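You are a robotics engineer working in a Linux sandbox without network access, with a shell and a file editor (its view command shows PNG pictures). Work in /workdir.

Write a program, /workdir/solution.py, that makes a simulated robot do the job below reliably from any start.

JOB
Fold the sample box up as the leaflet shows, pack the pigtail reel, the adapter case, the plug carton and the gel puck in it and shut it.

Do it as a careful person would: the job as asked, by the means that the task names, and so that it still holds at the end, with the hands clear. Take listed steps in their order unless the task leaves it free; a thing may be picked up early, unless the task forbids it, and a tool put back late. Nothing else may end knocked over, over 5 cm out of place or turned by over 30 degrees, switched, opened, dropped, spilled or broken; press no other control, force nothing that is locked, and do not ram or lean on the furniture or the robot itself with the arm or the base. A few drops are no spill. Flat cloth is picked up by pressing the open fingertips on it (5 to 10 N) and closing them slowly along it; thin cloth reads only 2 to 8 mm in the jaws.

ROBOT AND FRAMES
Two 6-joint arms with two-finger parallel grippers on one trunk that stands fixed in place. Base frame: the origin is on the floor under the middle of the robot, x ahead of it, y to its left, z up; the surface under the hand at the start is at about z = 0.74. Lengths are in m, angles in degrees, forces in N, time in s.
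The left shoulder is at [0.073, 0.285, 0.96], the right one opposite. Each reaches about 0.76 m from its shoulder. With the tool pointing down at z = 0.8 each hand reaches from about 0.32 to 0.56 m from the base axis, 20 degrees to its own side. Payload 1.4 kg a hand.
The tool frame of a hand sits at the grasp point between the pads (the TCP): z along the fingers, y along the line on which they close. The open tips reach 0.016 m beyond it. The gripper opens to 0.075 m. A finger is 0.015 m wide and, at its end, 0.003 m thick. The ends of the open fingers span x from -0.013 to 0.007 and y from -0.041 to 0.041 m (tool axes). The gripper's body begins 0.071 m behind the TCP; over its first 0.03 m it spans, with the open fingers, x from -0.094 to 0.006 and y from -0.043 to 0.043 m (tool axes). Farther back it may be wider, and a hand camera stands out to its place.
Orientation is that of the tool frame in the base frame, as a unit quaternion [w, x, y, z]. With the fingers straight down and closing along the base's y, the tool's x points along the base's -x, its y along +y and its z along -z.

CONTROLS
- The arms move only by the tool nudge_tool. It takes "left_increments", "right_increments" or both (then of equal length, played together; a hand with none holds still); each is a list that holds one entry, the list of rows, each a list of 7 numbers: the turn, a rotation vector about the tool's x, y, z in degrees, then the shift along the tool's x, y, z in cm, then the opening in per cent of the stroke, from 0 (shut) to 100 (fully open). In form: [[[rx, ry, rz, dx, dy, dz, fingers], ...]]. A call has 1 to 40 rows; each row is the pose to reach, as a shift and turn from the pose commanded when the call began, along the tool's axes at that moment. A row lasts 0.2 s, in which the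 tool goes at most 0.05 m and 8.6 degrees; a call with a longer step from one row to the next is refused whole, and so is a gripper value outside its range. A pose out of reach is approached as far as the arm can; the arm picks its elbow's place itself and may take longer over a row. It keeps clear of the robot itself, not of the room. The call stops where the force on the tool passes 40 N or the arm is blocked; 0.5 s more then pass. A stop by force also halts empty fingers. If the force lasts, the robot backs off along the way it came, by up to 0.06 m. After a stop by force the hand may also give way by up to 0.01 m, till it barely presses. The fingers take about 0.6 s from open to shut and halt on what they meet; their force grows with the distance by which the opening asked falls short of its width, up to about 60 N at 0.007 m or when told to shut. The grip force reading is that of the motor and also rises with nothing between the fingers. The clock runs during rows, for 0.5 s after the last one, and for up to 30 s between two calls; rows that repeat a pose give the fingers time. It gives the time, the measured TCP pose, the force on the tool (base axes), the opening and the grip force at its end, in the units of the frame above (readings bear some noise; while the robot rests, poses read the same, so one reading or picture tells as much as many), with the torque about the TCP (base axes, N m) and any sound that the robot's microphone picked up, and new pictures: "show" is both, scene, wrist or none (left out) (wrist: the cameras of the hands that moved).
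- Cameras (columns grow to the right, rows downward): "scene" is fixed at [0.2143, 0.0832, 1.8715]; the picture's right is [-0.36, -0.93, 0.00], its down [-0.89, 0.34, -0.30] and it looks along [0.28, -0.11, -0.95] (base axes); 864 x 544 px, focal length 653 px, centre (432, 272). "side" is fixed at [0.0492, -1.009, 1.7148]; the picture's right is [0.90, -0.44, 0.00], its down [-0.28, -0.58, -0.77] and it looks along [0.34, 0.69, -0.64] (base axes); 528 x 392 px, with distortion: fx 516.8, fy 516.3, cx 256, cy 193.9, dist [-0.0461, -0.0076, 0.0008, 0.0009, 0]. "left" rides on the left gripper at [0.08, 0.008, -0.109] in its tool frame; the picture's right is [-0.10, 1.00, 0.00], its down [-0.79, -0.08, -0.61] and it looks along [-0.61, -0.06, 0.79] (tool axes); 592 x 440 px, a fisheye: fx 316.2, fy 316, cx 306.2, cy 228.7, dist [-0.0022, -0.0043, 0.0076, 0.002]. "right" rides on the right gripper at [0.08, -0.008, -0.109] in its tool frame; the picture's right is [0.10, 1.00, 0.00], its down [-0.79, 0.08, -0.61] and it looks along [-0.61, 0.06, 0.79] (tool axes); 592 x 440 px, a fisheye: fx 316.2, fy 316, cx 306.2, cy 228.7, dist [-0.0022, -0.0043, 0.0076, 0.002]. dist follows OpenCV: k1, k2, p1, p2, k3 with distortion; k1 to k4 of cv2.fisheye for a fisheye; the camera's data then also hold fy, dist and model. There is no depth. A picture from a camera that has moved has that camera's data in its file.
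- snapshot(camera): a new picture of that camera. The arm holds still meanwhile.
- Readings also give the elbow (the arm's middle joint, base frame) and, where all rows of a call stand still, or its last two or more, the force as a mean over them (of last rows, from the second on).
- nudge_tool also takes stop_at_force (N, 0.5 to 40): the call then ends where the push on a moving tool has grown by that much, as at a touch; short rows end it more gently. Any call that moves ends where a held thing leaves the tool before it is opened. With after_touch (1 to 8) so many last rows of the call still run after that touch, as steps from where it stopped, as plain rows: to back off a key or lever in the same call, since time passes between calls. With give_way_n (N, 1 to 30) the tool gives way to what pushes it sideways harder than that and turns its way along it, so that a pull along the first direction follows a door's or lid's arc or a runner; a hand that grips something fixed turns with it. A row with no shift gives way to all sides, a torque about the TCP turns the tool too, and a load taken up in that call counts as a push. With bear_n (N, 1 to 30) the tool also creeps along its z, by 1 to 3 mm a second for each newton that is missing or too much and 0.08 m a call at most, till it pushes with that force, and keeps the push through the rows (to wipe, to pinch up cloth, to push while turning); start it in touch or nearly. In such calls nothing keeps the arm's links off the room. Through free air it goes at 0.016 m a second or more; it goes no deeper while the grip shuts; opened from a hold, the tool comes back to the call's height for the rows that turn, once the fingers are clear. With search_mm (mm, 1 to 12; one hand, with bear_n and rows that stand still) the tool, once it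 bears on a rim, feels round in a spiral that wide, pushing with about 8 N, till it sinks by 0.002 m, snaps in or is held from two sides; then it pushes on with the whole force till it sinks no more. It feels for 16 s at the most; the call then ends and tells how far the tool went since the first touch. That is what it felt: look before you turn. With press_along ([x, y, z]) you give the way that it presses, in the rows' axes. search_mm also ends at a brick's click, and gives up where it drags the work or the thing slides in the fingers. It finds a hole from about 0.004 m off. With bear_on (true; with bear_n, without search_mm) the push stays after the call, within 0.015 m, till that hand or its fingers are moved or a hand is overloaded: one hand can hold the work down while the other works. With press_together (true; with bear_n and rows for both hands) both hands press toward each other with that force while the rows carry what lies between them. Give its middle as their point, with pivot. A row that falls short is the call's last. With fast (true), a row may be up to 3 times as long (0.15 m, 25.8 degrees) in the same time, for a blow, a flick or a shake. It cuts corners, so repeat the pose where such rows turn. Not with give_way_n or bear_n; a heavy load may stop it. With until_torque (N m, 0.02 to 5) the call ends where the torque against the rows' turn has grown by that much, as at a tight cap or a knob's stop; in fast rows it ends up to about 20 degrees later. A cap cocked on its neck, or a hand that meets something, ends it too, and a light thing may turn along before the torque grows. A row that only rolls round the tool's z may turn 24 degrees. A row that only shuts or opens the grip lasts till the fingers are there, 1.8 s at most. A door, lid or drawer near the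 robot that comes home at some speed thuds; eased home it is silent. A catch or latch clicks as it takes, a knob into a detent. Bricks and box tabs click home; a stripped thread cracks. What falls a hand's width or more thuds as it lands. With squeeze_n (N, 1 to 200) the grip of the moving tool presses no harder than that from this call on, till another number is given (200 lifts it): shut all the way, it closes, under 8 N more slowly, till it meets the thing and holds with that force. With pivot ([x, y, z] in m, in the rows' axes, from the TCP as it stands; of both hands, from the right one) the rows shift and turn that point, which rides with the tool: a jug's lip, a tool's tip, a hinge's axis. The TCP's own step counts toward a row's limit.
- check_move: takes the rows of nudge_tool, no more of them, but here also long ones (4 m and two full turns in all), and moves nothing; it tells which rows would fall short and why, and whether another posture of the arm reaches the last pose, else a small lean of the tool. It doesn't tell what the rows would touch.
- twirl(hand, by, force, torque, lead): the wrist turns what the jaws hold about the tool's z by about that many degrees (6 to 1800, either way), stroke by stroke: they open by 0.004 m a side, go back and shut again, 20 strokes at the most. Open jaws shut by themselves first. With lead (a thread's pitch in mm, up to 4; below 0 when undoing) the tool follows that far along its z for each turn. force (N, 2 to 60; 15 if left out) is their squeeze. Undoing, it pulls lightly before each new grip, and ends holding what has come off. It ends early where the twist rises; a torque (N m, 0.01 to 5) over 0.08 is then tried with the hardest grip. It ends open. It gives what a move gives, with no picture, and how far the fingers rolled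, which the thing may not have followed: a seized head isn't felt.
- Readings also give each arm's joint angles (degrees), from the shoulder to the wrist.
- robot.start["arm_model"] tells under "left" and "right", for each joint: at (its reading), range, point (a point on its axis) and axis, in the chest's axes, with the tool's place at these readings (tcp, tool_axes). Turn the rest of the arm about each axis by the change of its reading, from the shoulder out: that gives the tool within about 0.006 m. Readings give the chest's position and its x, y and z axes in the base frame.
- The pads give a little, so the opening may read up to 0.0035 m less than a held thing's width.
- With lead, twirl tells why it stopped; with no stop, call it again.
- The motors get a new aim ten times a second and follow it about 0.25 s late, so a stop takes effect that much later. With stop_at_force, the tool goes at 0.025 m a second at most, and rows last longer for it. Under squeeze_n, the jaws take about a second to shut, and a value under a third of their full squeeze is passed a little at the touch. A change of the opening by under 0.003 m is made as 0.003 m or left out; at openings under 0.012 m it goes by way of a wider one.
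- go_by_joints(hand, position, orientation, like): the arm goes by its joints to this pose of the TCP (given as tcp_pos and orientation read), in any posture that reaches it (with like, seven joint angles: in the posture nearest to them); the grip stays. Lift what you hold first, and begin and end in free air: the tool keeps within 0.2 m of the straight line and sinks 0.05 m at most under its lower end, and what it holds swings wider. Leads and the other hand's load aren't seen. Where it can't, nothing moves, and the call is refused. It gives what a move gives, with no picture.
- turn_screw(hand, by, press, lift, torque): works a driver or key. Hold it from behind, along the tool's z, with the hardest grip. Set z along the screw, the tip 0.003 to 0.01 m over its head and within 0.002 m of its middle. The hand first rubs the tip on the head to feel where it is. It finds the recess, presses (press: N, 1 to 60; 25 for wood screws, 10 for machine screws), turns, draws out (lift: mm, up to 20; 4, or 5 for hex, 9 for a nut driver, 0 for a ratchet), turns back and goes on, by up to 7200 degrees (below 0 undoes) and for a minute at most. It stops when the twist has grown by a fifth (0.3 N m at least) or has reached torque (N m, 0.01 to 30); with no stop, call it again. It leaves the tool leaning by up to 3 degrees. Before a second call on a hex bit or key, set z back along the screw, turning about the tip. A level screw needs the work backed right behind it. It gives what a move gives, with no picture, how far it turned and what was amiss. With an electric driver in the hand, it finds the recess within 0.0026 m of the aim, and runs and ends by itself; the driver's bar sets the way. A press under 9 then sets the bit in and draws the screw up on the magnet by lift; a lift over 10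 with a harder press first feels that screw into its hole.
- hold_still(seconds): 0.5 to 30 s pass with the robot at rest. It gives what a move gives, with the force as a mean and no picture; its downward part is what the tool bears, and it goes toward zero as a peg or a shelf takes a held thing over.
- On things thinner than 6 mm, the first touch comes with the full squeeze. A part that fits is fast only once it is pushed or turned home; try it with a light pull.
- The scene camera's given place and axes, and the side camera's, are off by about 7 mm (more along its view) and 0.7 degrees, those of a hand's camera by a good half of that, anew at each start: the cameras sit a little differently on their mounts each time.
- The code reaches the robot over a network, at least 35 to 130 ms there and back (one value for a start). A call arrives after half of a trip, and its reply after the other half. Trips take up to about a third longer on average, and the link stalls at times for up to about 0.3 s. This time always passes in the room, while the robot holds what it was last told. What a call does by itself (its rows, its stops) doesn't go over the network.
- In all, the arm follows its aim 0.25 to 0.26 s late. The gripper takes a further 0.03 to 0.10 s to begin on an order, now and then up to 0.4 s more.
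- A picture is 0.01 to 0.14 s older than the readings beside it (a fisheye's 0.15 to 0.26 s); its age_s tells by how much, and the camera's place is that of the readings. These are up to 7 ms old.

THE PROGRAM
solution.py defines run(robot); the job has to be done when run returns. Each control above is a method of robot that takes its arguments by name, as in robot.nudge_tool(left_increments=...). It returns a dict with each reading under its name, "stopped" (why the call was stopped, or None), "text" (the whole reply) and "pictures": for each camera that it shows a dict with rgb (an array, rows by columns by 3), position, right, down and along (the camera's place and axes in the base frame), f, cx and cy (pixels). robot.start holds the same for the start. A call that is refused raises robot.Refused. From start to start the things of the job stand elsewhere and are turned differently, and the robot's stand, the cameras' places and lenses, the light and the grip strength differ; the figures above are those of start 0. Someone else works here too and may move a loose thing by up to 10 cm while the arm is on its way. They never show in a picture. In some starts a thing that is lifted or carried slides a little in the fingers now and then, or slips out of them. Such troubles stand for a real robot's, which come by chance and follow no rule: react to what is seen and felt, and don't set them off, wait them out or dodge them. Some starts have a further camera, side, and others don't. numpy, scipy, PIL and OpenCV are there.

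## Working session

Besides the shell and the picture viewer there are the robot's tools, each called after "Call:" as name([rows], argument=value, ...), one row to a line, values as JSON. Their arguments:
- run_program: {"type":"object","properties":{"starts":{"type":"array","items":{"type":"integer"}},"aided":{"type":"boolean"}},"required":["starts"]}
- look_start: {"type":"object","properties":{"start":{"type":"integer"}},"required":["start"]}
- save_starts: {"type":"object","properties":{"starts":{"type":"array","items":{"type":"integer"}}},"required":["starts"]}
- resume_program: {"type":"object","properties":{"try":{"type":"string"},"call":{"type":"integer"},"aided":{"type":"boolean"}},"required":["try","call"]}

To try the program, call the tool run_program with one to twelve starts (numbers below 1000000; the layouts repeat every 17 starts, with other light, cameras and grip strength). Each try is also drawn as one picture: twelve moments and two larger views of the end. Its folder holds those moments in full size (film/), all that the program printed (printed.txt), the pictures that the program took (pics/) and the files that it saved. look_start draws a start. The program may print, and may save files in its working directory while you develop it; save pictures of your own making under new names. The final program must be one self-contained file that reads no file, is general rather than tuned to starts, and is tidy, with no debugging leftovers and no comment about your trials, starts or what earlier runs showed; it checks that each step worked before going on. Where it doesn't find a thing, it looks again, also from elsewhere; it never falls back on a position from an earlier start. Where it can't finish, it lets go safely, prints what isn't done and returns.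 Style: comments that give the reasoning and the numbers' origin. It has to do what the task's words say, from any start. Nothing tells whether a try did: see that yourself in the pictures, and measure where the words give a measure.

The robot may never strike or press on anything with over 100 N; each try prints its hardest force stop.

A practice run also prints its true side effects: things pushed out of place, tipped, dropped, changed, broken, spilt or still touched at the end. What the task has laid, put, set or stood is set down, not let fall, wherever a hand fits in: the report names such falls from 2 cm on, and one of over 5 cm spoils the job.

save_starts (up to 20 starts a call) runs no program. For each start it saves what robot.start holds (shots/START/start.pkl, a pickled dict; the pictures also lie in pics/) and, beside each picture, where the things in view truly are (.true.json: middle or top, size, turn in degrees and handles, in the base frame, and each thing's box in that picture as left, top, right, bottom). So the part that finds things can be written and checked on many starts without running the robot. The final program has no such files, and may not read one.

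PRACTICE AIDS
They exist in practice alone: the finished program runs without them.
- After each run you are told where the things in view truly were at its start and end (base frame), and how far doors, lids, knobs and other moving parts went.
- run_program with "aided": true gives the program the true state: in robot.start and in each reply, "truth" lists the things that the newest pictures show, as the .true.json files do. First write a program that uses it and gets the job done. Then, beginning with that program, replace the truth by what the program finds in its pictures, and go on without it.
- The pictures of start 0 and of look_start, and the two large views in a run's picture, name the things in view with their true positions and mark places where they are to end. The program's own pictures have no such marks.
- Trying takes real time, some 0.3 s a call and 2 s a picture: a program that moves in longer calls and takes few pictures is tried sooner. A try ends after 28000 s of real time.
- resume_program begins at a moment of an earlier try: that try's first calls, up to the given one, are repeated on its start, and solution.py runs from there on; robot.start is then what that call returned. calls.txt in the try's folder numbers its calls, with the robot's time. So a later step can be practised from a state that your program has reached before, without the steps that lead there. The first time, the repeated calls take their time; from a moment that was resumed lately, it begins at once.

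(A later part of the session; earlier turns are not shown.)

```bash
cd /workdir && cat src/c_robot.py
```

```text
# ---------------------------------------------------------------- moving the soft arms

class Trouble(Exception):
    """A step has not worked."""


# A leg of a move: where the tool is truly to go, the jaws' gap, the force that the point `at` is to
# push with there, the length of a row, the number of rows to stay on for, and the torque to turn with.
Leg = namedtuple("Leg", "pose gap push step wait at twist", defaults=(None, ZERO, 0.02, 0, TIP, ZERO))

STIFFNESS = np.array([80, 80, 80, 10, 10, 10.0])  # N m per radian, from how far the joints yield to a push
LAG = np.array([[-0.35, -1.35, -1.0, -0.9, -0.8, -0.6], [0.35, 1.0, 0.7, 0.8, 0.6, 0.6]])  # by friction, each way
SLACK = 0.125  # an arm 0.15 m from its command counts as blocked


def read_pose(reply, hand):
    return pose(Rotation.from_quat(np.roll(reply[hand + "_orientation"], -1)).as_matrix(), reply[hand + "_tcp_pos"])


def steps_between(A, B, length, degrees):
    D = inv(A) @ B
    return int(np.ceil(max(np.linalg.norm(D[:3, 3]) / length, np.linalg.norm(turn_of(D)) / degrees, 1e-3)))


class Arm:
    """Turns true poses and forces into rows that allow for the joints' offsets, friction and give."""

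    def __init__(self, hand, start, estimate):
        self.hand, self.estimate = hand, estimate
        self.command = self.reading = read_pose(start, hand)
        self.gap = self.gap_read = start[hand + "_finger_gap"]
        self.push, self.lead, self.lag, self.adrift = np.zeros(6), np.zeros(6), LAG, False
        self.aim = self.read_joints()
        pic = start["pictures"][hand]
        self.given_mount = inv(self.reading) @ camera_pose(pic)
        self.mount = fit_mount(pic, self.given_mount, self.gap)

    def read_joints(self):
        return joints(self.hand, self.reading)[0]

    def true_joints(self):
        return self.read_joints() + self.estimate.offsets(self.hand)

    def pose(self):
        return tool_at(self.hand, self.true_joints())

    def aimed_pose(self):
        return tool_at(self.hand, self.aim + self.estimate.offsets(self.hand))

    def trim(self):
        """At rest in free air: learns from its miss how far each joint trails its command that way."""
        miss = self.aim - self.read_joints()
        self.lag = np.clip(self.lag + 0.7 * miss * (self.lead == self.lag), LAG - 0.8, LAG + 0.8)
        self.aim, self.lead = self.read_joints(), self.lead + miss

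    def row(self, q, gap, push, at):
        """The pose to command so that the joints truly come to q."""
        before, self.aim = self.aim, q - self.estimate.offsets(self.hand)
        self.lead = np.clip(self.lead + 8 * (self.aim - before), *self.lag)
        give, plain = np.degrees(torques(self.hand, q, at, push) / STIFFNESS), tool_at(self.hand, self.aim)
        for share in np.arange(1, 0, -0.05):
            T = tool_at(self.hand, np.clip(self.aim + self.lead + share * give, LOW + 2, HIGH - 2))
            if np.linalg.norm(T[:3, 3] - plain[:3, 3]) < SLACK:
                break
        self.gap, self.push = self.gap if gap is None else gap, push
        return T, self.gap

    def rows(self, legs):
        """Straight lines to legs that name a pose; a sweep of the joints to those that name six angles."""
        rows = []
        for leg in legs:
            q0, A, push = self.aim + self.estimate.offsets(self.hand), self.aimed_pose(), self.push
            more = np.r_[leg.push, leg.twist] - push
            if leg.pose.ndim == 1:
                n = max(steps_between(A, tool_at(self.hand, leg.pose), leg.step, 7), int(abs(leg.pose - q0).max() / 7))
                path = [q0 + (leg.pose - q0) * (i + 1) / n for i in range(n)]
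            else:
                n = max(steps_between(A, leg.pose, leg.step, 6), int(np.linalg.norm(more) / 4))
                path, margins = zip(*(joints(self.hand, between(A, leg.pose, (i + 1) / n)) for i in range(n)))
                if min(margins) < -4:
                    raise Trouble(f"a pose is out of the {self.hand} hand's reach")
            rows += [self.row(q, leg.gap, push + more * (i + 1) / n, leg.at) for i, q in enumerate(path)]
            rows += rows[-1:] * leg.wait
        return rows

    def increments(self, rows):
        """Rows as nudge_tool takes them, from the pose now commanded."""
        steps = [(inv(self.command) @ T, min(100, 100 * gap / STROKE)) for T, gap in rows]
        return [[np.r_[turn_of(D), 100 * D[:3, 3], opening].tolist() for D, opening in steps]]


def split(start, rows):
    """Cuts rows that are longer than nudge_tool allows."""
    result = []
    for T, gap in rows:
        parts = steps_between(start, T, 0.049, 8.5)
        result += [(between(start, T, (j + 1) / parts), gap) for j in range(parts)]
        start = T
    return result


class Rig:
    """The robot with what is known of it and of the box."""

    def __init__(self, robot):
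        self.robot, self.estimate = robot, Estimate()
        self.arms = {hand: Arm(hand, robot.start, self.estimate) for hand in HANDS}
        self.reply, self.items, self.rests, self.clicks = robot.start, make_items(), {}, 0

    def call(self, control, **arguments):
        try:
            reply = getattr(self.robot, control)(**arguments)
        except self.robot.Refused as refusal:
            raise Trouble(refusal) from refusal
        if "time" in reply:
            self.reply = reply
            self.clicks += sum(line.count("click") for line in reply["text"].splitlines() if line.startswith("heard"))
            for hand, arm in self.arms.items():
                before = arm.read_joints()
                arm.reading, arm.gap_read = read_pose(reply, hand), reply[hand + "_finger_gap"]
                travel = np.linalg.norm(arm.read_joints() - before)
                if travel > 0.3:
                    self.estimate.arm_moved(hand, travel)
        return reply

    def has_let_up(self, hand):
        """An overload between two calls acts as a stop of which no reply tells, except that a hard push is gone."""
        return -self.arms[hand].push[2] > 8 and np.linalg.norm(self.reply[hand + "_contact_force"]) < 4

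    def move(self, legs, sliding=False, **options):
        """Plays each hand's legs together; raises Trouble where the robot stops them.

        The robot also stops where card slides out from between the fingers; with `sliding` the move
        then goes on. A stop takes the push off both hands, so the other one is told its pose again."""
        try:
            rows = {hand: self.arms[hand].rows(legs[hand]) for hand in legs}
            while any(rows.values()):
                rows = {hand: split(self.arms[hand].command, rows[hand]) for hand in rows}
                count = max(map(len, rows.values()))
                rows = {hand: rest + rest[-1:] * (count - len(rest)) for hand, rest in rows.items()}
                arguments = {hand + "_increments": self.arms[hand].increments(rows[hand][:40]) for hand in rows}
                reply, done = self.call("nudge_tool", show="none", **arguments, **options), 40
                for hand in rows:
                    self.arms[hand].command = rows[hand][:40][-1][0]
                    self.arms[hand].adrift |= "out of reach" in reply["text"]
                if reply["stopped"]:
                    for hand, arm in self.arms.items():
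                        rows.setdefault(hand, [(arm.command, arm.gap)] * count)
                        arm.command = arm.reading
                    if not (sliding and "left the tool" in reply["stopped"]):
                        raise Trouble(reply["stopped"])
                    done = min(int(re.search(r"row (\d+)", reply["stopped"])[1]), count - 1)
                elif any(self.has_let_up(hand) for hand in HANDS if hand not in rows):
                    for arm in self.arms.values():
                        arm.command, arm.adrift = arm.reading, True
                    raise Trouble("the hand that held the box down has let up")
                if max(map(float, re.findall(r"short by ([\d.]+) m", reply["text"])), default=0) > 0.008:
                    raise Trouble("an arm fell short of its pose")
                rows = {hand: rest[done:] for hand, rest in rows.items()}
        except Trouble:
            for arm in self.arms.values():
                arm.aim, arm.push, arm.lead = arm.read_joints(), np.zeros(6), np.zeros(6)
            raise

    def anchor(self, hand):
        """Rows count from the last command, which isn't known after one that fell short; this sets it anew."""
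        arm = self.arms[hand]
        T = tool_at(hand, arm.aim + arm.lead)
        self.note(f"!! anchor {np.round(arm.aim - arm.read_joints(), 1)}")
        self.call("go_by_joints", hand=hand, position=T[:3, 3].tolist(),
                  orientation=np.roll(Rotation.from_matrix(T[:3, :3]).as_quat(), 1).tolist())
        arm.command, arm.adrift = T, False

    def go(self, hand, *legs, **options):
        self.move({hand: legs}, **options)

    def picture(self, camera, settle=True):
        """A fisheye's picture is up to 0.26 s old, so the arm first comes to rest."""
        if settle and camera in HANDS:
            self.call("hold_still", seconds=0.5)
        pic = dict(self.call("snapshot", camera=camera)["pictures"][camera])
        if camera in HANDS:
            arm = self.arms[camera]
            pic.update(hand=camera, mount=arm.mount, joints=joints(camera, camera_pose(pic) @ inv(arm.given_mount))[0])
        return pic

    def look(self, camera, *doubts):
        """Brings the estimate up to date. Each doubt lists options for creases that may not be as expected."""
        pic = self.picture(camera)
        for options in doubts:
            self.estimate.reconsider([pic], options)
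        self.estimate.update(pic)
        return pic

    def angle(self, crease):
        return self.estimate.angles()[crease]

    def place_of(self, panel="base", angles=()):
        """The motion that takes a panel from the flat blank to the table, with these creases changed."""
        return self.estimate.box() @ frames({**self.estimate.angles(), **dict(angles)})[panel]


# Corners of the gripper's body, of its wider rail, of the wrist and of the camera.
HULL = np.array([(x, s * y, z) for s in (-1, 1) for x, y, z in (
    (-0.094, 0.043, -0.071), (0.006, 0.043, -0.071), (-0.094, 0.055, -0.1), (0.006, 0.055, -0.1),
    (-0.085, 0.04, -0.2), (0.0, 0.04, -0.2), (0.1, 0.02, -0.1))])


def ease(hand, poses):
    """The least room along these poses, in degrees to a joint's limit or in mm round the hand's body.

    Besides the table there are the robot's own beam and trunk, with the margin that check_move keeps round them."""
    def room(T):
        x, y, z = apply(T, HULL).T
        gaps = z - TABLE - 0.006, np.maximum(x - 0.175, z - 0.885), np.maximum(x - 0.03, abs(y) - 0.13)
        return min(joints(hand, T)[1] - 2, 1000 * np.min(gaps))

    return min(map(room, poses))


def easiest(hand, options, poses_of, cost=lambda option: 0):
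    """The option whose poses leave 12 degrees of room, or come nearest to that, at the least cost."""
    score, best = max(((min(12, ease(hand, poses_of(o))) - cost(o), k) for k, o in enumerate(options)))
    if ease(hand, poses_of(options[best])) < 0:
        raise Trouble(f"the {hand} hand can't reach")
    return options[best]


def headroom(rig):
    """The height over the table at which the fingertips clear the box."""
    return max(0.09, rig.estimate.rim()[:, 2].max() - TABLE + 0.04)


def travel(rig, hand, T, gap=None):
    """Goes up, sweeps across by the joints and comes down to T."""
    def raised(T):
        """High up, the arm reaches only with the fingers pitched outward."""
        tip = apply(T, TIP)
        lift, across = shift(max(0, TABLE + headroom(rig) - tip[2]) * UP), unit(np.cross(tip - shoulder(hand), UP))
        options = [lift @ about(tip, pitch * across) @ T for pitch in (0, 6, -6, 12, -12, 18, 24, 30, 36)]
        return max(options, key=lambda option: min(joints(hand, option)[1], joints(hand, T)[1], 6))

    up = Leg(raised(rig.arms[hand].aimed_pose()), step=0.035)
    rig.go(hand, up, Leg(joints(hand, raised(T))[0], gap, step=0.04), Leg(T, step=0.025))


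def park(rig, hand):
    """Beside the work and out of the scene camera's way, with the hand's own camera turned a little towards it."""
    arm, R = rig.arms[hand], turn(-18 * SIDE[hand] * UP)
    T = tool(R @ [0.26, 0, -1], -R[:, 0], [0.33, 0.34 * SIDE[hand], TABLE + 0.17])
    if steps_between(arm.aimed_pose(), T, 0.02, 6) > 1:
        travel(rig, hand, T, STROKE)
    if arm.adrift or abs(arm.aim - arm.read_joints())[:3].max() > 1.6:
        rig.anchor(hand)


def home_in(rig, hand, target, within=0.002):
    """Looks and corrects in free air until the fingertips stand at target(), which follows the estimate."""
    arm = rig.arms[hand]
    for _ in range(3):
        if not rig.estimate.explains(rig.look(hand)):
            raise Trouble("the box isn't as it was last seen")
        if np.linalg.norm(apply(arm.pose(), TIP) - apply(target(), TIP)) < within:
            return
        arm.trim()
        rig.go(hand, Leg(target()))


def let_go(rig, hands=HANDS):
    """Takes the push off the hands, opens them a little and backs each out along its fingers."""
    hands = [hand for hand in hands if rig.arms[hand].pose()[2, 3] < TABLE + headroom(rig) + 0.02]
    for hand in hands:
        arm = rig.arms[hand]
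        with suppress(Trouble):
            rig.go(hand, Leg(arm.pose()), Leg(arm.pose(), max(0.03, arm.gap_read + 0.008), wait=2), sliding=True)
    for hand in hands:
        for _ in range(3):
            with suppress(Trouble):
                rig.go(hand, Leg(rig.arms[hand].aimed_pose() @ shift(-0.02 * UP), step=0.01), sliding=True)


def stand_back(rig):
    """Parks the hands; one that the other was in the way of gets a second turn."""
    for hand in 2 * HANDS:
        with suppress(Trouble):
            park(rig, hand)


def views(rig):
    """Pictures from above and from the parked hands, then from each hand at other places, as long as wanted."""
    stand_back(rig)
    for camera in ("scene", *HANDS):
        yield rig.picture(camera)
    for x, y in ((0.3, 0.42), (0.46, 0.42), (0.44, 0.14), (0.3, 0.12)):
        for hand in HANDS:
            place = np.array([x, y * SIDE[hand], TABLE + 0.2])
            outward = unit((place - shoulder(hand)) * [1, 1, 0])
            with suppress(Trouble):
                travel(rig, hand, tool(0.5 * outward - UP, -outward, place))
                pic = rig.picture(hand)
                park(rig, hand)
                yield pic


def survey(rig, *doubts, known=True):
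    """Stands back and finds the box and the creases in doubt afresh; gives the three pictures.

    Where that doesn't explain the picture from above, the box is sought anywhere and every crease is doubted."""
    def refind(pic):
        T = find_box(pic, estimate.camera(pic), estimate.angles(), estimate.box() if known else None)
        if T is not None:
            estimate.put_box(T, 8, 3)
        return T is not None

    stand_back(rig)
    estimate, pics = rig.estimate, [rig.picture(camera, settle=camera == "left") for camera in ("scene", *HANDS)]
    for attempt in range(4):
        if not (refind(pics[0]) or any(map(refind, views(rig)))):
            raise Trouble("the box can't be found")
        # The creases are judged from a closer fit, made on a copy so that no picture counts twice.
        closer = copy.deepcopy(estimate)
        closer.update(pics[0])
        for options in doubts:
            closer.reconsider(pics, options)
            for crease in options[0]:
                estimate.expect(crease, closer.angles()[crease], 4)
        if closer.explains(pics[0]):
            break
        if attempt == 1:
            known, doubts = False, (*doubts, *[each(crease, 0, 100) for crease in Estimate.CREASE])
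    else:
        raise Trouble("the box doesn't look as it should")
    for pic in pics:
        estimate.update(pic)
    rig.note("survey", pics=pics)
    return pics


def each(crease, low, high):
    return [{crease: angle} for angle in range(low, high + 1, 5)]


def until(rig, what, step, done, *doubts, tries=4):
    """Does a step and looks at the outcome, again and again until it is done."""
    for _ in range(tries):
        if done():
            return
        try:
            step()
        except Trouble as trouble:
            print(f"While {what}: {trouble}.")
            let_go(rig)
        survey(rig, *doubts)
    if not done():
        raise Trouble(f"{what} hasn't worked")
```

Call:
resume_program(try="072_start5", call=263, aided=true)

```text
start 5: the program ran to its end; ended at 496 s after 145 calls; force stops 0; side effects: none; picture: runs/074_start5/film.png
truly, at the start (base frame, m): sample box middle [0.412, 0.194, 0.741], turned -144.0 degrees; pigtail reel middle [0.535, 0.427, 0.75], turned 171.0 degrees; sample box inside top [0.413, 0.193, 0.743], turned -144.0 degrees; adapter case middle [0.53, -0.156, 0.75], turned 7.0 degrees; plug carton middle [0.399, 0.443, 0.749], turned 179.0 degrees; gel puck middle [0.505, -0.258, 0.749], turned -139.0 degrees; sample box front wall middle [0.353, 0.275, 0.741], turned to -0.0 degrees (shut 90.0, open 0.0); sample box wall top middle [0.338, 0.295, 0.741], turned to -0.0 degrees (shut 90.0, open 0.0); sample box inner wall middle [0.323, 0.316, 0.741], turned to 0.0 degrees (shut 90.0, open 0.0); sample box right front ear middle [0.259, 0.209, 0.741], turned to -0.0 degrees (shut 90.0, open 0.0); sample box right side middle [0.319, 0.127, 0.741], turned to 0.0 degrees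 (shut 90.0, open 0.0); sample box left front ear middle [0.444, 0.344, 0.741], turned to -0.0 degrees (shut 90.0, open 0.0); sample box left side middle [0.504, 0.262, 0.741], turned to 0.0 degrees (shut 90.0, open 0.0); sample box back wall middle [0.47, 0.114, 0.741], turned to -0.0 degrees (shut 90.0, open 0.0); sample box right back ear middle [0.378, 0.047, 0.741], turned to 0.0 degrees (shut 90.0, open 0.0); sample box left back ear middle [0.562, 0.182, 0.741], turned to 0.0 degrees (shut 90.0, open 0.0)
truly, at the end (base frame, m): sample box middle [0.368, -0.021, 0.742], turned -88.0 degrees; pigtail reel middle [0.308, 0.407, 0.75], turned 32.0 degrees; sample box inside top [0.369, -0.021, 0.743], turned -88.0 degrees; adapter case middle [0.444, -0.429, 0.75], turned 0.0 degrees; plug carton middle [0.399, 0.443, 0.749], turned 179.0 degrees; gel puck middle [0.361, -0.431, 0.749], turned 116.0 degrees; sample box right front ear middle [0.269, -0.121, 0.764], turned to -6.0 degrees (shut 90.0, open 0.0); sample box right side middle [0.37, -0.115, 0.764], turned to 84.9 degrees (shut 90.0, open 0.0); sample box left side middle [0.365, 0.072, 0.764], turned to 84.0 degrees (shut 90.0, open 0.0); sample box left front ear middle [0.263, 0.072, 0.764], turned to -4.9 degrees (shut 90.0, open 0.0); sample box right back ear middle [0.469, -0.114, 0.764], turned to -4.4 degrees (shut 90.0, open 0.0); sample box left back ear middle [0.463, 0.077, 0.764], turned to -4.8 degrees (shut 90.0, open 0.0); sample box front wall middle [0.268, -0.024, 0.742], turned to 0.9 degrees (shut 90.0, open 0.0); sample box wall top middle [0.243, -0.025, 0.742], turned to 0.0 degrees (shut 90.0, open 0.0); sample box right lid wing middle [0.567, -0.12, 0.742], turned to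 0.1 degrees (shut 90.0, open 0.0); sample box left lid wing middle [0.561, 0.088, 0.742], turned to 0.4 degrees (shut 90.0, open 0.0)
truly, parts that move: sample box front wall turns from 90 (shut) to 0 (open) degrees: -0 at the start, -0.2 to 1 on the way, 0.9 at the end; sample box wall top turns from 90 (shut) to 0 (open) degrees: -0 at the start, -0 to 0.1 on the way, 0 at the end; sample box inner wall turns from 90 (shut) to 0 (open) degrees: 0 at the start, -0.1 to 0 on the way, -0 at the end; sample box right front ear turns from 90 (shut) to 0 (open) degrees: -0 at the start, -19 to -0 on the way, -6 at the end; sample box right side turns from 90 (shut) to 0 (open) degrees: 0 at the start, 0 to 142.9 on the way, 84.9 at the end; sample box left front ear turns from 90 (shut) to 0 (open) degrees: -0 at the start, -18.5 to 0.1 on the way, -4.9 at the end; sample box left side turns from 90 (shut) to 0 (open) degrees: 0 at the start, 0 to 142.8 on the way, 84 at the end; sample box back wall turns from 90 (shut) to 0 (open) degrees: -0 at the start, -4.5 to 2.7 on the way, 0 at the end
```

```bash
cd /workdir && ./lgf 263 999; sed -n 1,420p src/e_fold.py
```

```text
[263] !! anchor [-0.4  3.  -1.3 -0.9  0.1  0.2]: e[ 1  9 -1]1 S+=79/80 E++=12/13 S-=78/77 E-+=12/14
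[267] look right 117/0 r tip[41  1 32] miss[-1 -1  1][ 0 -1  0] g0.0/38 F[1 1 1] e[ 1  9 -1]1 
   [269] [0 1 0] [ 1 -1 11]
[271] look left 107/1 l tip[-128    0   33] miss[-3 -4  2][ 0  1 -1] g0.0/38 F[1 0 1] e[1 8 0]1 
   [272] [0 1 1] [ 1  0 11]
[274] look left 100/1 l tip[-123   -1   31] miss[-3 -2  0][0 0 0] g0.0/38 F[-1 -1  0] e[1 8 0]1 
   [275] [-2  2  1] [ 0 -2 12]
[277] look left 102/1 l tip[-121   -2   31] miss[-1 -2  0][0 0 0] g0.0/38 F[-1 -1  0] e[1 8 0]1 
   [278] [ 0  2 -2] [ 0 -1 12]
   [279] [-2  4  2] [ 0 -2 11]
   [280] [-1  4  3] [ 1 -2 12]
   [281] [0 4 2] [ 1 -3 14]
   [282] [-2  5  2] [-1 -2 13]
   [283] [-2  5  3] [-1 -2 14]
   [284] [-2  6  4] [ 0 -2 14]
   [285] [-1  7  4] [-1 -3 15]
   [286] [0 6 3] [ 0 -2  9]
   [287] [-2  5  9] [ 0 -1 10]
[289] over 144 10: l tip[-62  -3  22] miss[ 1 -3 -1][0 0 0] g0.0/38 F[-5 -1  8] e[ 1 10  0]1 S-=143/77 E--=-18/0 E-+=-21/14
   [290] [ 0  0 -1] [-1 -2 11]
[292] look left 105/3 l tip[-75   2  83] miss[-6  0  3][ 0  1 -1] g0.0/37 F[-1  0 -1] e[0 9 0]1 S-=84/84 E--=-5/0 E-+=-5/14
[293] laid over: l tip[-75   2  83] miss[-6  0  3][ 0  1 -1] g0.0/37 F[-1  0 -1] e[0 9 0]1 
[300] survey: 262/21 223/0 125/2 e[ 0  8 -1]1 S+=79/79 E--=-5/-6 E-+=-5/12
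--- trial right 9 29
[303] look left 170/5 l tip[-42   1  32] miss[ 0 -3 -1][0 0 0] g0.0/42 F[ 1 -1  1] e[ 0  8 -1]1 
[307] look right 106/5 r tip[123   0  31] miss[ 0 -1  1][ 0 -1  0] g0.0/42 F[-1 -1  0] e[0 8 0]1 
[310] look right 103/5 r tip[122  -7  30] miss[ 3 -8 -1][-1 -1  0] g0.0/43 F[ 1 -1  1] e[0 8 0]1 S+=79/80
[313] look right 75/12 r tip[119  -4  31] miss[ 1 -3 -1][-1  0  0] g0.0/42 F[ 0 -1  0] e[0 8 0]1 
[325] over 144 9: r tip[63  2 24] miss[-1  2  0][0 0 0] g0.0/42 F[ 4 -1  6] e[0 7 0]1 S+=142/80 E+-=-15/-0 E++=-18/13
[328] look right 73/1 r tip[74  0 76] miss[ 6 -1 -5][ 0 -2  0] g0.0/42 F[0 0 0] e[0 8 0]1 S+=84/83 E+-=-2/0 E++=-4/13
[329] laid over: r tip[74  0 76] miss[ 6 -1 -5][ 0 -2  0] g0.0/42 F[0 0 0] e[0 8 0]1 
[336] survey: 297/15 219/1 116/1 e[ 0  8 -1]1 S+=84/86 E+-=-2/-2 E++=-4/10
--- trial left 16 12
[339] look right 108/2 r tip[55  2 34] miss[-2  1  1][0 0 0] g0.0/39 F[1 0 1] e[ 0  8 -1]1 S+=84/85 E+-=-2/-1 E++=-4/11
[343] look left 96/5 l tip[-123    1   34] miss[ 1 -2  0][0 0 0] g0.0/37 F[0 1 1] e[0 8 0]1 E++=-4/10
[346] look left 94/3 l tip[-119   -2   34] miss[-1 -3  1][-1  0  0] g0.0/37 F[-1 -1  0] e[0 8 0]1 
[349] look left 89/4 l tip[-116    0   33] miss[0 0 0][0 0 0] g0.0/37 F[-1  1  1] e[0 8 0]1 
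[356] near 34mm lay_over go
[357] near 34mm lay_over go
[358] near 34mm lay_over go
[360] over 143 7: l tip[-64  -3  24] miss[-1 -3  0][-1  0  0] g0.0/36 F[-3 -2  6] e[0 8 0]1 S-=141/83 E--=-15/-6 E-+=-17/11
[361] near 35mm lay_over go
[363] look left 105/3 l tip[-75   0  83] miss[-7 -2  3][ 0  2 -1] g0.0/37 F[ 1  0 -1] e[0 8 0]1 S-=84/83 E--=-5/-6 E-+=-5/11
[364] laid over: l tip[-75   0  83] miss[-7 -2  3][ 0  2 -1] g0.0/37 F[ 1  0 -1] e[0 8 0]1 
[371] survey: 297/15 223/0 119/2 e[ 0  8 -1]1 E+-=-2/-2 E-+=-5/9
--- trial right 16 12
[374] look left 124/5 l tip[-56   2  35] miss[ 2 -1  1][0 0 0] g0.0/42 F[0 0 1] e[ 0  8 -1]1 E++=-4/7
[378] look right 110/4 r tip[121   1  35] miss[0 0 1][0 0 0] g0.0/40 F[0 0 1] e[0 8 0]1 
[381] look right 105/4 r tip[119   0  34] miss[ 2 -1  0][0 0 0] g0.0/41 F[ 1 -2  0] e[0 8 0]1 
[384] look right 90/4 r tip[114   0  35] miss[-1  0  0][0 0 0] g0.0/40 F[ 1 -2  0] e[0 8 0]1 
[388] near 35mm lay_over go
[389] near 30mm lay_over go
[390] near 29mm lay_over go
[391] near 29mm lay_over go
[392] near 29mm lay_over go
[393] near 29mm lay_over go
[394] near 29mm lay_over go
[396] over 144 9: r tip[63  1 23] miss[0 1 0][0 0 0] g0.0/40 F[5 0 6] e[0 8 0]1 S+=143/84 E+-=-19/-2 E++=-21/7
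[397] near 28mm lay_over go
[399] look right 73/3 r tip[72  0 75] miss[ 6  0 -6][ 0 -2  1] g0.0/40 F[ 0  0 -1] e[0 9 0]1 S+=85/84 E+-=-6/-5 E++=-4/7
[400] laid over: r tip[72  0 75] miss[ 6  0 -6][ 0 -2  1] g0.0/40 F[ 0  0 -1] e[0 9 0]1 
[402] near 27mm travel go
[407] survey: 300/11 218/3 117/0 e[ 0  9 -1]1 S+=85/87 E++=-4/4
=== mark t call 408 t=496


# ---------------------------------------------------------------- pinching, holding and creasing

SET = 0.59  # a crease that is held bent for some seconds keeps this share of the angle
YIELD = 1.3  # N m per m of crease: the torque at which the card sets, from the wrist's readings
SIDE_OF = {"left": -1, "right": 1}  # the sign of the box's x at each hand's side, with the lid away from the robot

# Where the box is worked on, chosen from the arms' reach and to keep its lid off the leaflet's stand.
LID_AWAY = on_table(0.39, -0.035, -92)
LID_RIGHT = on_table(0.39, 0.03, 180)
LID_RAISED = on_table(0.43, 0.04, 183)
PACKING = on_table(0.41, 0.02, 232)


def spring(panel, angle, rest=0):
    """The torque that holds a crease at this angle. A new one yields at 14 degrees, an old one where it was bent to."""
    _, _, axis, outline = PANELS[panel]
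    return YIELD * np.ptp(outline @ axis[:2]) * np.clip((angle - rest) / max(14, rest / SET - rest), 0, 1)


def press(rig, hand, point, force, lean=25):
    """Holds the box down at a point of it with the shut fingers, which lean out of the other hand's way."""
    def target(option, height=0.0):
        pitch, flip = option
        z = turn(-pitch * Y) @ (-UP * cos(lean) - SIDE[hand] * Y * sin(lean))
        return tool(z, flip * X, apply(rig.estimate.box(), [*point, CARD + 0.001 + height]))

    way = easiest(hand, [(pitch, flip) for pitch in range(-10, 31, 5) for flip in (-1, 1)],
                  lambda o: [target(o), target(o, 0.04)], lambda o: abs(o[0]) / 5)
    park(rig, OTHER[hand])
    travel(rig, hand, target(way, 0.03), 0)
    home_in(rig, hand, lambda: target(way, 0.03), 0.006)
    rig.go(hand, Leg(target(way), step=0.007), Leg(target(way), push=-force * UP))


def let_up(rig, hand):
    rig.go(hand, Leg(rig.arms[hand].aimed_pose()))
    park(rig, hand)


def plan_pinch(hand, places, point, into, leans=range(-40, 41, 5)):
    """The grip on a panel, in the flat blank's frame, that the hand can keep through these places of it.

    The fingertips lie at `point`; the fingers run along `into`, leaning in the card's plane as little as may be."""
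    def grip(option):
        z = turn(option[0] * UP) @ into
        return tool(z, option[1] * np.cross(UP, z), np.array([*point, CARD / 2][:3]))

    options = [(lean, flip) for lean in leans for flip in (-1, 1)]
    return grip(easiest(hand, options, lambda o: [P @ grip(o) for P in places], lambda o: abs(o[0]) / 8))


def check_card(rig, hand):
    """The jaws read about 2 mm on one layer of card and 9 mm on the rolled front wall."""
    if not 0.0008 < rig.arms[hand].gap_read < 0.013:
        raise Trouble(f"the {hand} hand hasn't got the card")


def shut_on_card(rig, hand, leg):
    rig.go(hand, leg._replace(gap=0, wait=5), squeeze_n=200)
    rig.note("pinched", hand)
    check_card(rig, hand)


def pinch(rig, hand, panel, G, depth, gap=0.04, ahead=0):
    """Takes a standing panel over its edge; the hand may come turned `ahead` degrees into the fold."""
    def taken():
        return rig.place_of(panel, {panel: rig.angle(panel) + ahead}) @ G

    def astride(back=0.0):
        return shift(apply(rig.place_of(panel) @ G, TIP) - apply(taken(), TIP)) @ taken() @ shift(-back * UP)

    travel(rig, hand, astride(depth + 0.018), gap)
    home_in(rig, hand, lambda: astride(depth + 0.012), 0.003)
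    rig.go(hand, Leg(astride(), step=0.01))
    shut_on_card(rig, hand, Leg(taken(), step=0.006))
    rig.estimate.expect(panel, rig.angle(panel) + ahead, 4)


def follow_grip(rig, hand, panel, G):
    """The box slides with a pinch, so the hand's pose tells where it has got to."""
    check_card(rig, hand)
    T, grip = rig.arms[hand].pose(), frames(rig.estimate.angles())[panel] @ G
    B = on_table(0, 0, yaw_of(T @ inv(grip)))
    rig.estimate.put_box(shift(apply(T, TIP) - apply(B @ grip, TIP)) @ B, 6, 4)


def unhand(rig, hand, depth, gap=0.03):
    T = rig.arms[hand].aimed_pose()
    rig.go(hand, Leg(T, gap, wait=2), Leg(T @ shift(-(depth + 0.02) * UP), step=0.015), sliding=True)


def turning(T, place, crease, torque, down):
    """The leg to T that presses down and turns with this torque about a crease, whose panel is at `place`."""
    axis, push = place[:3, :3] @ PANELS[crease][2], -down * UP
    torque -= np.cross(apply(T, TIP) - apply(place, PANELS[crease][1]), push) @ axis
    return Leg(T, push=push, twist=torque * axis)


def bending(rig, G, crease, span=np.inf, panel=None):
    """Legs that hold a pinched panel with a crease at an angle.

    Where no other hand holds the box, the table takes the torque `span` from the crease, so the hand presses down."""
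    def leg(angle, torque):
        T = rig.place_of(panel or crease, {crease: angle}) @ G
        return turning(T, rig.place_of(crease, {crease: angle}), crease, torque, 2.5 + torque / span)

    return leg


def crease_over(rig, hand, crease, top, leg, back_to=None, **options):
    """Folds a crease to `top` with leg(angle, torque), waits for the card to set and follows it back."""
    before, rest = rig.rests.get(crease, 0), SET * top
    rig.go(hand, *[leg(a, spring(crease, a, before)) for a in np.arange(top, rig.angle(crease), -5)[::-1]],
           leg(top, spring(crease, top, rest)), **options)
    rig.call("hold_still", seconds=4)
    rig.note("held", hand)
    rig.go(hand, *[leg(a, spring(crease, a, rest)) for a in np.linspace(top, rest if back_to is None else back_to, 12)],
           **options)
    rig.rests[crease] = rest
    rig.estimate.expect(crease, rest if back_to is None else back_to, 5)


# ---------------------------------------------------------------- moving the box

def is_at(rig, goal):
    D = inv(goal) @ rig.estimate.box()
    return np.linalg.norm(D[:2, 3]) < 0.018 and abs(yaw_of(D)) < 4.5


# The middles of the ears and wings: a push on so small a panel meets the mat's friction right under the finger.
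SPOTS = [np.array([s * x, y, CARD]) for s in (-1, 1) for x, y in ((0.113, -0.098), (0.113, 0.096), (0.103, 0.2))]


def slide_blank(rig, goal):
    """Draws the flat blank towards goal with both hands: fingers grip card (0.8) better than the mat does (0.5).

    A turn of over 60 degrees takes several strokes, about the blank's middle and away from the leaflet."""
    def touching(hand, hold, B, height=0.001):
        spot, pitch = hold
        place = apply(B, spot + height * UP)
        outward = unit((place - shoulder(hand)) * [1, 1, 0])
        return tool(outward * sin(pitch) - UP * cos(pitch) - 0.25 * SIDE[hand] * Y, -X - 0.3 * outward, place)

    def merit(hand, hold):
        return min(12, ease(hand, [touching(hand, hold, B, h) for B in ends for h in (0, 0.03)])) - abs(hold[1]) / 6

    def worth(pair):
        """The hands need 0.14 m beside each other."""
        apart = min((B[:3, :3] @ (pair["left"][0] - pair["right"][0]))[1] for B in ends)
        return min(merit(hand, pair[hand]) for hand in HANDS) + 10 * apart - 1000 * max(0, 0.14 - apart)

    swing = wrap(yaw_of(goal) - yaw_of(rig.estimate.box()))
    if abs(swing) > 60:
        swing /= np.ceil(abs(swing) / 60)
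        goal = on_table(0.42, -0.1, yaw_of(rig.estimate.box()) + swing) @ shift(-0.063 * Y)
    ends = rig.estimate.box(), goal
    lefts, rights = ([max(((spot, pitch) for pitch in range(-10, 50, 4)), key=lambda hold: merit(hand, hold))
                      for spot in SPOTS] for hand in HANDS)
    holds = max(({"left": left, "right": right} for left in lefts for right in rights), key=worth)
    for hand in HANDS:
        travel(rig, hand, touching(hand, holds[hand], rig.estimate.box(), 0.025), 0)
    for hand in HANDS:
        home_in(rig, hand, lambda: touching(hand, holds[hand], rig.estimate.box(), 0.025), 0.005)
    start, drag = rig.estimate.box(), dict.fromkeys(HANDS, ZERO)
    aims = {hand: touching(hand, holds[hand], start) for hand in HANDS}
    rig.move({hand: [Leg(T, step=0.012), Leg(T, push=-10 * UP, wait=1)] for hand, T in aims.items()})
    # The mat's friction isn't known, so each hand adds to its pull by how far it trails: 0.2 N a millimetre.
    for t in np.r_[np.linspace(0, 1, 1 + steps_between(start, goal, 0.025, 10))[1:], [1] * 3]:
        aims = {hand: touching(hand, holds[hand], between(start, goal, t)) for hand in HANDS}
        rig.move({hand: [Leg(T, push=drag[hand] - 10 * UP, wait=1)] for hand, T in aims.items()})
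        lags = {hand: (apply(T, TIP) - apply(rig.arms[hand].pose(), TIP)) * [1, 1, 0] for hand, T in aims.items()}
        if t == 1 and max(map(np.linalg.norm, lags.values())) < 0.005:
            break
        for hand in HANDS:
            drag[hand] = drag[hand] + 200 * lags[hand]
            drag[hand] *= min(1, 7 / np.linalg.norm(drag[hand]))
    rig.note("slid", *HANDS)
    rig.move({hand: [Leg(T, push=-6 * UP), Leg(T), Leg(shift(0.05 * UP) @ T)] for hand, T in aims.items()})
    rig.estimate.put_box(goal, 12, 4)


def take_wall(rig, hand, wall, places):
    """Pinches the middle of a side or of the rolled front wall, in a way that suits these places of the box."""
    point, into = ((0, -0.098, 0.0049), Y) if wall == "front" else ((0.1115 * wall[1], 0), -wall[1] * X)
    G = plan_pinch(hand, [B @ frames(rig.estimate.angles())[wall] for B in places], point, into)
    pinch(rig, hand, wall, G, 0.025, 0.034)
    return G


def way_to(rig, goal):
    return [between(rig.estimate.box(), goal, t) for t in np.linspace(0, 1, 8)]


def bring(rig, hand, wall, G, goal):
    """Draws the box to goal by a pinched wall."""
    grip = frames(rig.estimate.angles())[wall] @ G
    if not is_at(rig, goal):
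        rig.go(hand, *[Leg(shift(0.006 * UP) @ B @ grip, step=0.012) for B in way_to(rig, goal)],
               Leg(goal @ grip, push=-UP, step=0.005))
        follow_grip(rig, hand, wall, G)


def place_box(rig, goal):
    """Brings the box to goal with the first hand that reaches a standing wall all the way."""
    if is_at(rig, goal):
        return
    sides = [("side", s) for s in (-1, 1) if rig.angle(("side", s)) > 55]
    walls = ["front"] if rig.angle("inner") > 85 else sides
    if not walls:
        slide_blank(rig, goal)
        survey(rig)
        return
    holds = [(hand, wall) for hand in HANDS for wall in walls]
    hand, wall = max(holds, key=lambda hold: wall_ease(rig, *hold, goal))
    park(rig, OTHER[hand])
    G = take_wall(rig, hand, wall, way_to(rig, goal))
    bring(rig, hand, wall, G, goal)
    unhand(rig, hand, 0.025)
    rig.look(hand)


def wall_ease(rig, hand, wall, goal):
    """How easily an upright hand keeps hold of a wall on the box's way to goal."""
    middle, along = (-0.073 * Y, X) if wall == "front" else (0.0915 * wall[1] * X, Y)
    return max(ease(hand, [B @ tool(-UP, flip * along, middle + 0.022 * UP) for B in way_to(rig, goal)])
               for flip in (-1, 1))


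# ---------------------------------------------------------------- the leaflet's steps 2 and 3: sides and ears

def ear_height(rig, s):
    return apply(rig.place_of(("ear", s, 1)), [0.1135 * s, 0.115, 0])[2] - TABLE


def raise_ear(rig, hand, force):
    """Gives the far ear a set, so that a finger can get under the flat blank.

    A finger stands on the table, pushes its pad against the ear's bevelled corner and lifts it by friction."""
    s = SIDE_OF[hand]
    ear, gap = ("ear", s, 1), 0.045
    corner, inward = np.array([s * 0.1296, 0.1156, 0.0007]), np.array([-0.89 * s, -0.45, 0])

    def leg(option, offset=ZERO, push=ZERO, angle=0, **more):
        lean, flip = option
        z = (inward * sin(8) - UP * cos(8)) * cos(lean) + np.cross(UP, inward) * sin(lean)
        x = flip * np.cross(inward * cos(8) + UP * sin(8), z)
        point = finger(-np.sign(np.cross(z, x) @ inward), gap)
        B, F = rig.estimate.box(), frames({ear: angle})[ear]
        return Leg(B @ tool(z, x, apply(F, corner) + offset, point), gap, (B @ F)[:3, :3] @ push, 0.004, at=point,
                   **more)

    def fingertip():
        return apply(inv(rig.estimate.box()) @ rig.arms[hand].pose(), leg(way).at)

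    way = easiest(hand, [(lean, flip) for lean in range(-24, 25, 3) for flip in (-1, 1)],
                  lambda o: [leg(o, angle=a).pose for a in (0, 50)], lambda o: abs(o[0]) / 3)
    travel(rig, hand, leg(way, 0.012 * (UP - inward)).pose, gap)
    home_in(rig, hand, lambda: leg(way, 0.012 * (UP - inward)).pose)
    rig.go(hand, leg(way, -0.01 * inward, -5 * UP, wait=2), leg(way, ZERO, 5 * inward - 4 * UP),
           leg(way, ZERO, (force + 1) * inward - 3 * UP, wait=2))
    rig.note("at the edge", hand)
    # The soft arm trails by a varying amount, so the lift goes on until the fingertip is high enough.
    for angles in ((4, 8, 16), (24,), (32,), (40,), (48,), (56,), (64,), (72,)):
        rig.go(hand, *[leg(way, ZERO, force * inward + 1.5 * UP, a) for a in angles])
        lost = (fingertip() - corner)[0] * -s > 0.016
        if lost or fingertip()[2] > 0.031:
            break
    rig.note(f"lift {force} {angles[-1]} {np.round(1000 * fingertip())}", hand)
    if not lost:
        rig.call("hold_still", seconds=3)
    rig.go(hand, leg(way, -0.03 * inward + 0.02 * lost * UP, ZERO, angles[-1])._replace(step=0.01))
    rig.estimate.box_touched()
    rig.estimate.expect(ear, 20 * (not lost), 8)
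    rig.look(hand, each(ear, 0, 50))


def get_under(rig, hand, G, slope):
    """Slips a finger under the raised ear and pinches it, which lifts the side to `slope`."""
    s = SIDE_OF[hand]
    side, ear = ("side", s), ("ear", s, 1)

    def under(back=0.0, up=0.0):
        """With the jaws 0.04 m open, the lower fingertip just clears the table."""
        offset = (back - 0.007 * sin(slope)) * s * X + (up + 0.007 * cos(slope)) * UP
        return shift(rig.estimate.box()[:3, :3] @ offset) @ rig.place_of(side, {side: slope}) @ G

    travel(rig, hand, under(0.04, 0.012), 0.04)
    home_in(rig, hand, lambda: under(0.035, 0.008))
    inward = -s * rig.estimate.box()[:3, 0]
    rig.go(hand, Leg(under(0.03), push=-2 * UP, step=0.004), Leg(under(), push=3 * inward - UP, step=0.005))
    rig.note("under", hand)
    rig.estimate.expect(ear, 0, 5)
    shut_on_card(rig, hand, bending(rig, G, side, 0.16, ear)(slope, spring(side, slope)))
    rig.estimate.expect(side, slope, 4)


def fold_side(rig, hand):
    """The side is turned by its far ear, whose crease is stiff that way, as far as the wrist goes."""
    s = SIDE_OF[hand]
    side, ear, slope, top = ("side", s), ("ear", s, 1), 35, 132
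    place_box(rig, LID_AWAY)
    G = plan_pinch(hand, [rig.place_of(side, {side: a}) for a in (slope, 90, top)], (0.1135 * s, 0.103), -s * X)
    if rig.angle(side) > slope:
        pinch(rig, hand, ear, G, 0.021)
    else:
        press(rig, OTHER[hand], (-0.04 * s, 0.03), 18)
        for force in (8, 11, 13):
            if ear_height(rig, s) < 0.009:
                raise_ear(rig, hand, force)
        if ear_height(rig, s) < 0.009:
            raise Trouble("the ear won't come off the table")
        get_under(rig, hand, G, slope)
        let_up(rig, OTHER[hand])
    crease_over(rig, hand, side, top, bending(rig, G, side, 0.16, ear))
    follow_grip(rig, hand, ear, G)
    rig.estimate.expect(ear, 8, 8)
    unhand(rig, hand, 0.021, 0.04)


def lay_over(rig, hand):
    """Presses the side farther over with a fingertip, so that it comes to stand upright by itself.

    On a side that leans out, the ears stand too high for the front wall to roll over them. Each push starts
    from where the finger has got to; one that ran ahead of the soft arm would slide down and lose its lever.
    From 135 degrees on the ears meet the flat walls and are bent back, so it goes only a little farther."""
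    def leg(angle, force=0.0, clear=0.0):
        P = rig.place_of(side, {side: angle})
        T = tool(turn(-10 * Y) @ -UP, -X, apply(P, [0.1265 * s, 0, -0.003 - clear]))
        return Leg(T, 0, force * P[:3, 2], 0.01)

    def reached():
        """The fingertip trails the card's middle by 2 mm, which is 3 degrees."""
        x, _, z = apply(inv(rig.estimate.box()) @ rig.arms[hand].pose(), TIP)
        return np.degrees(np.arctan2(z - CARD / 2, s * x - 0.0915)) + 3

    s = SIDE_OF[hand]
    side, force, top = ("side", s), 3, 143
    travel(rig, hand, leg(rig.angle(side), clear=0.02).pose, 0)
    home_in(rig, hand, lambda: leg(rig.angle(side), clear=0.016).pose, 0.003)
    angle = rig.angle(side)
    while angle < top and force < 12:
        rig.go(hand, leg(min(top + 6, angle + 12), force))
        before, angle = angle, reached()
        force += angle < before + 5
    rig.call("hold_still", seconds=4)
    rig.note(f"over {angle:.0f} {force}", hand)
    # Straight up, since the edge slips past a finger that follows it back, which then drags the side outward.
    rig.go(hand, leg(angle), Leg(shift(0.055 * UP) @ leg(angle).pose, step=0.008))
    rig.estimate.expect(side, max(rig.angle(side), SET * angle), 5)
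    rig.estimate.box_touched()
    rig.look(hand, each(side, 65, 105), *[each(("ear", s, end), -40, 20) for end in (-1, 1)])
    rig.note("laid over", hand)


def fold_ear(rig, hand, end):
    """At the near ear the wrist can't roll all the way, so the hand comes already turned into the fold.

    It leans towards the crease, which keeps it 4 cm off the hand that holds the box down."""
    s, top = SIDE_OF[hand], 140 if end < 0 else 132
    ear = ("ear", s, end)
    ahead = max(0, 40 - rig.angle(ear)) * (end < 0)
    G = plan_pinch(hand, [rig.place_of(ear, {ear: a}) for a in np.linspace(rig.angle(ear) + ahead, top, 6)],
                   (0.1135 * s, 0.105 * end), end * Y * sin(15) - s * X * cos(15), range(-9, 10, 3))
    pinch(rig, hand, ear, G, 0.021, 0.05, ahead)
    crease_over(rig, hand, ear, top, bending(rig, G, ear))
    check_card(rig, hand)
    rig.estimate.box_touched()
    unhand(rig, hand, 0.021)
    rig.look(hand)


def fold_ears(rig, hand):
    s = SIDE_OF[hand]
    place_box(rig, LID_AWAY)
    press(rig, OTHER[hand], (-0.04 * s, 0), 16, 29)
    for _ in range(2):
        if rig.angle(("side", s)) < 81 and max(rig.angle(("ear", s, end)) for end in (-1, 1)) < 55:
            lay_over(rig, hand)
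    for end in (1, -1):
        if rig.angle(("ear", s, end)) < 70:
            fold_ear(rig, hand, end)
    let_up(rig, OTHER[hand])


# ---------------------------------------------------------------- steps 4 and 5: the front wall

def take_front(rig, G):
    """The right hand tilts the box on the lid's end, so that the left one can take the flat front wall."""
    def tilted(angle):
        return rig.estimate.box() @ about(0.3 * Y, -angle * X)

    held = take_wall(rig, "right", ("side", 1), [tilted(0), tilted(15)])
    grip = frames(rig.estimate.angles())["side", 1] @ held
    rig.go("right", *[Leg(tilted(a) @ grip) for a in (3, 7, 11, 15)])
    try:
        T = rig.arms["right"].pose() @ inv(grip) @ frames(rig.estimate.angles())["front"] @ G
        travel(rig, "left", T @ shift(-0.085 * UP), 0.06)
        check_card(rig, "right")
        rig.go("left", Leg(T, step=0.015))
        shut_on_card(rig, "left", Leg(T))
    except Trouble:
        let_go(rig, ["left"])
        rig.go("right", Leg(tilted(0) @ grip, step=0.012))
        raise
    unhand(rig, "right", 0.025, 0.04)
    park(rig, "right")
    rig.go("left", bending(rig, G, "front", 0.15)(30, spring("front", 30))._replace(step=0.012))
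    rig.estimate.expect("front", 30, 4)


def raise_front(rig):
    top = 94  # the ears stop the wall at 92 degrees
    place_box(rig, LID_RIGHT)
    park(rig, "left")
    places = [rig.estimate.box() @ about(0.3 * Y, -15 * X)] + [rig.place_of("front", {"front": a}) for a in (30, 60, top)]
    # The fingers flare to one side, and have to pass between the ears.
    G = plan_pinch("left", places, (0, -0.109), Y, range(-10, 11, 5)) @ shift(0.008 * X)
    if rig.angle("front") < 22:
```

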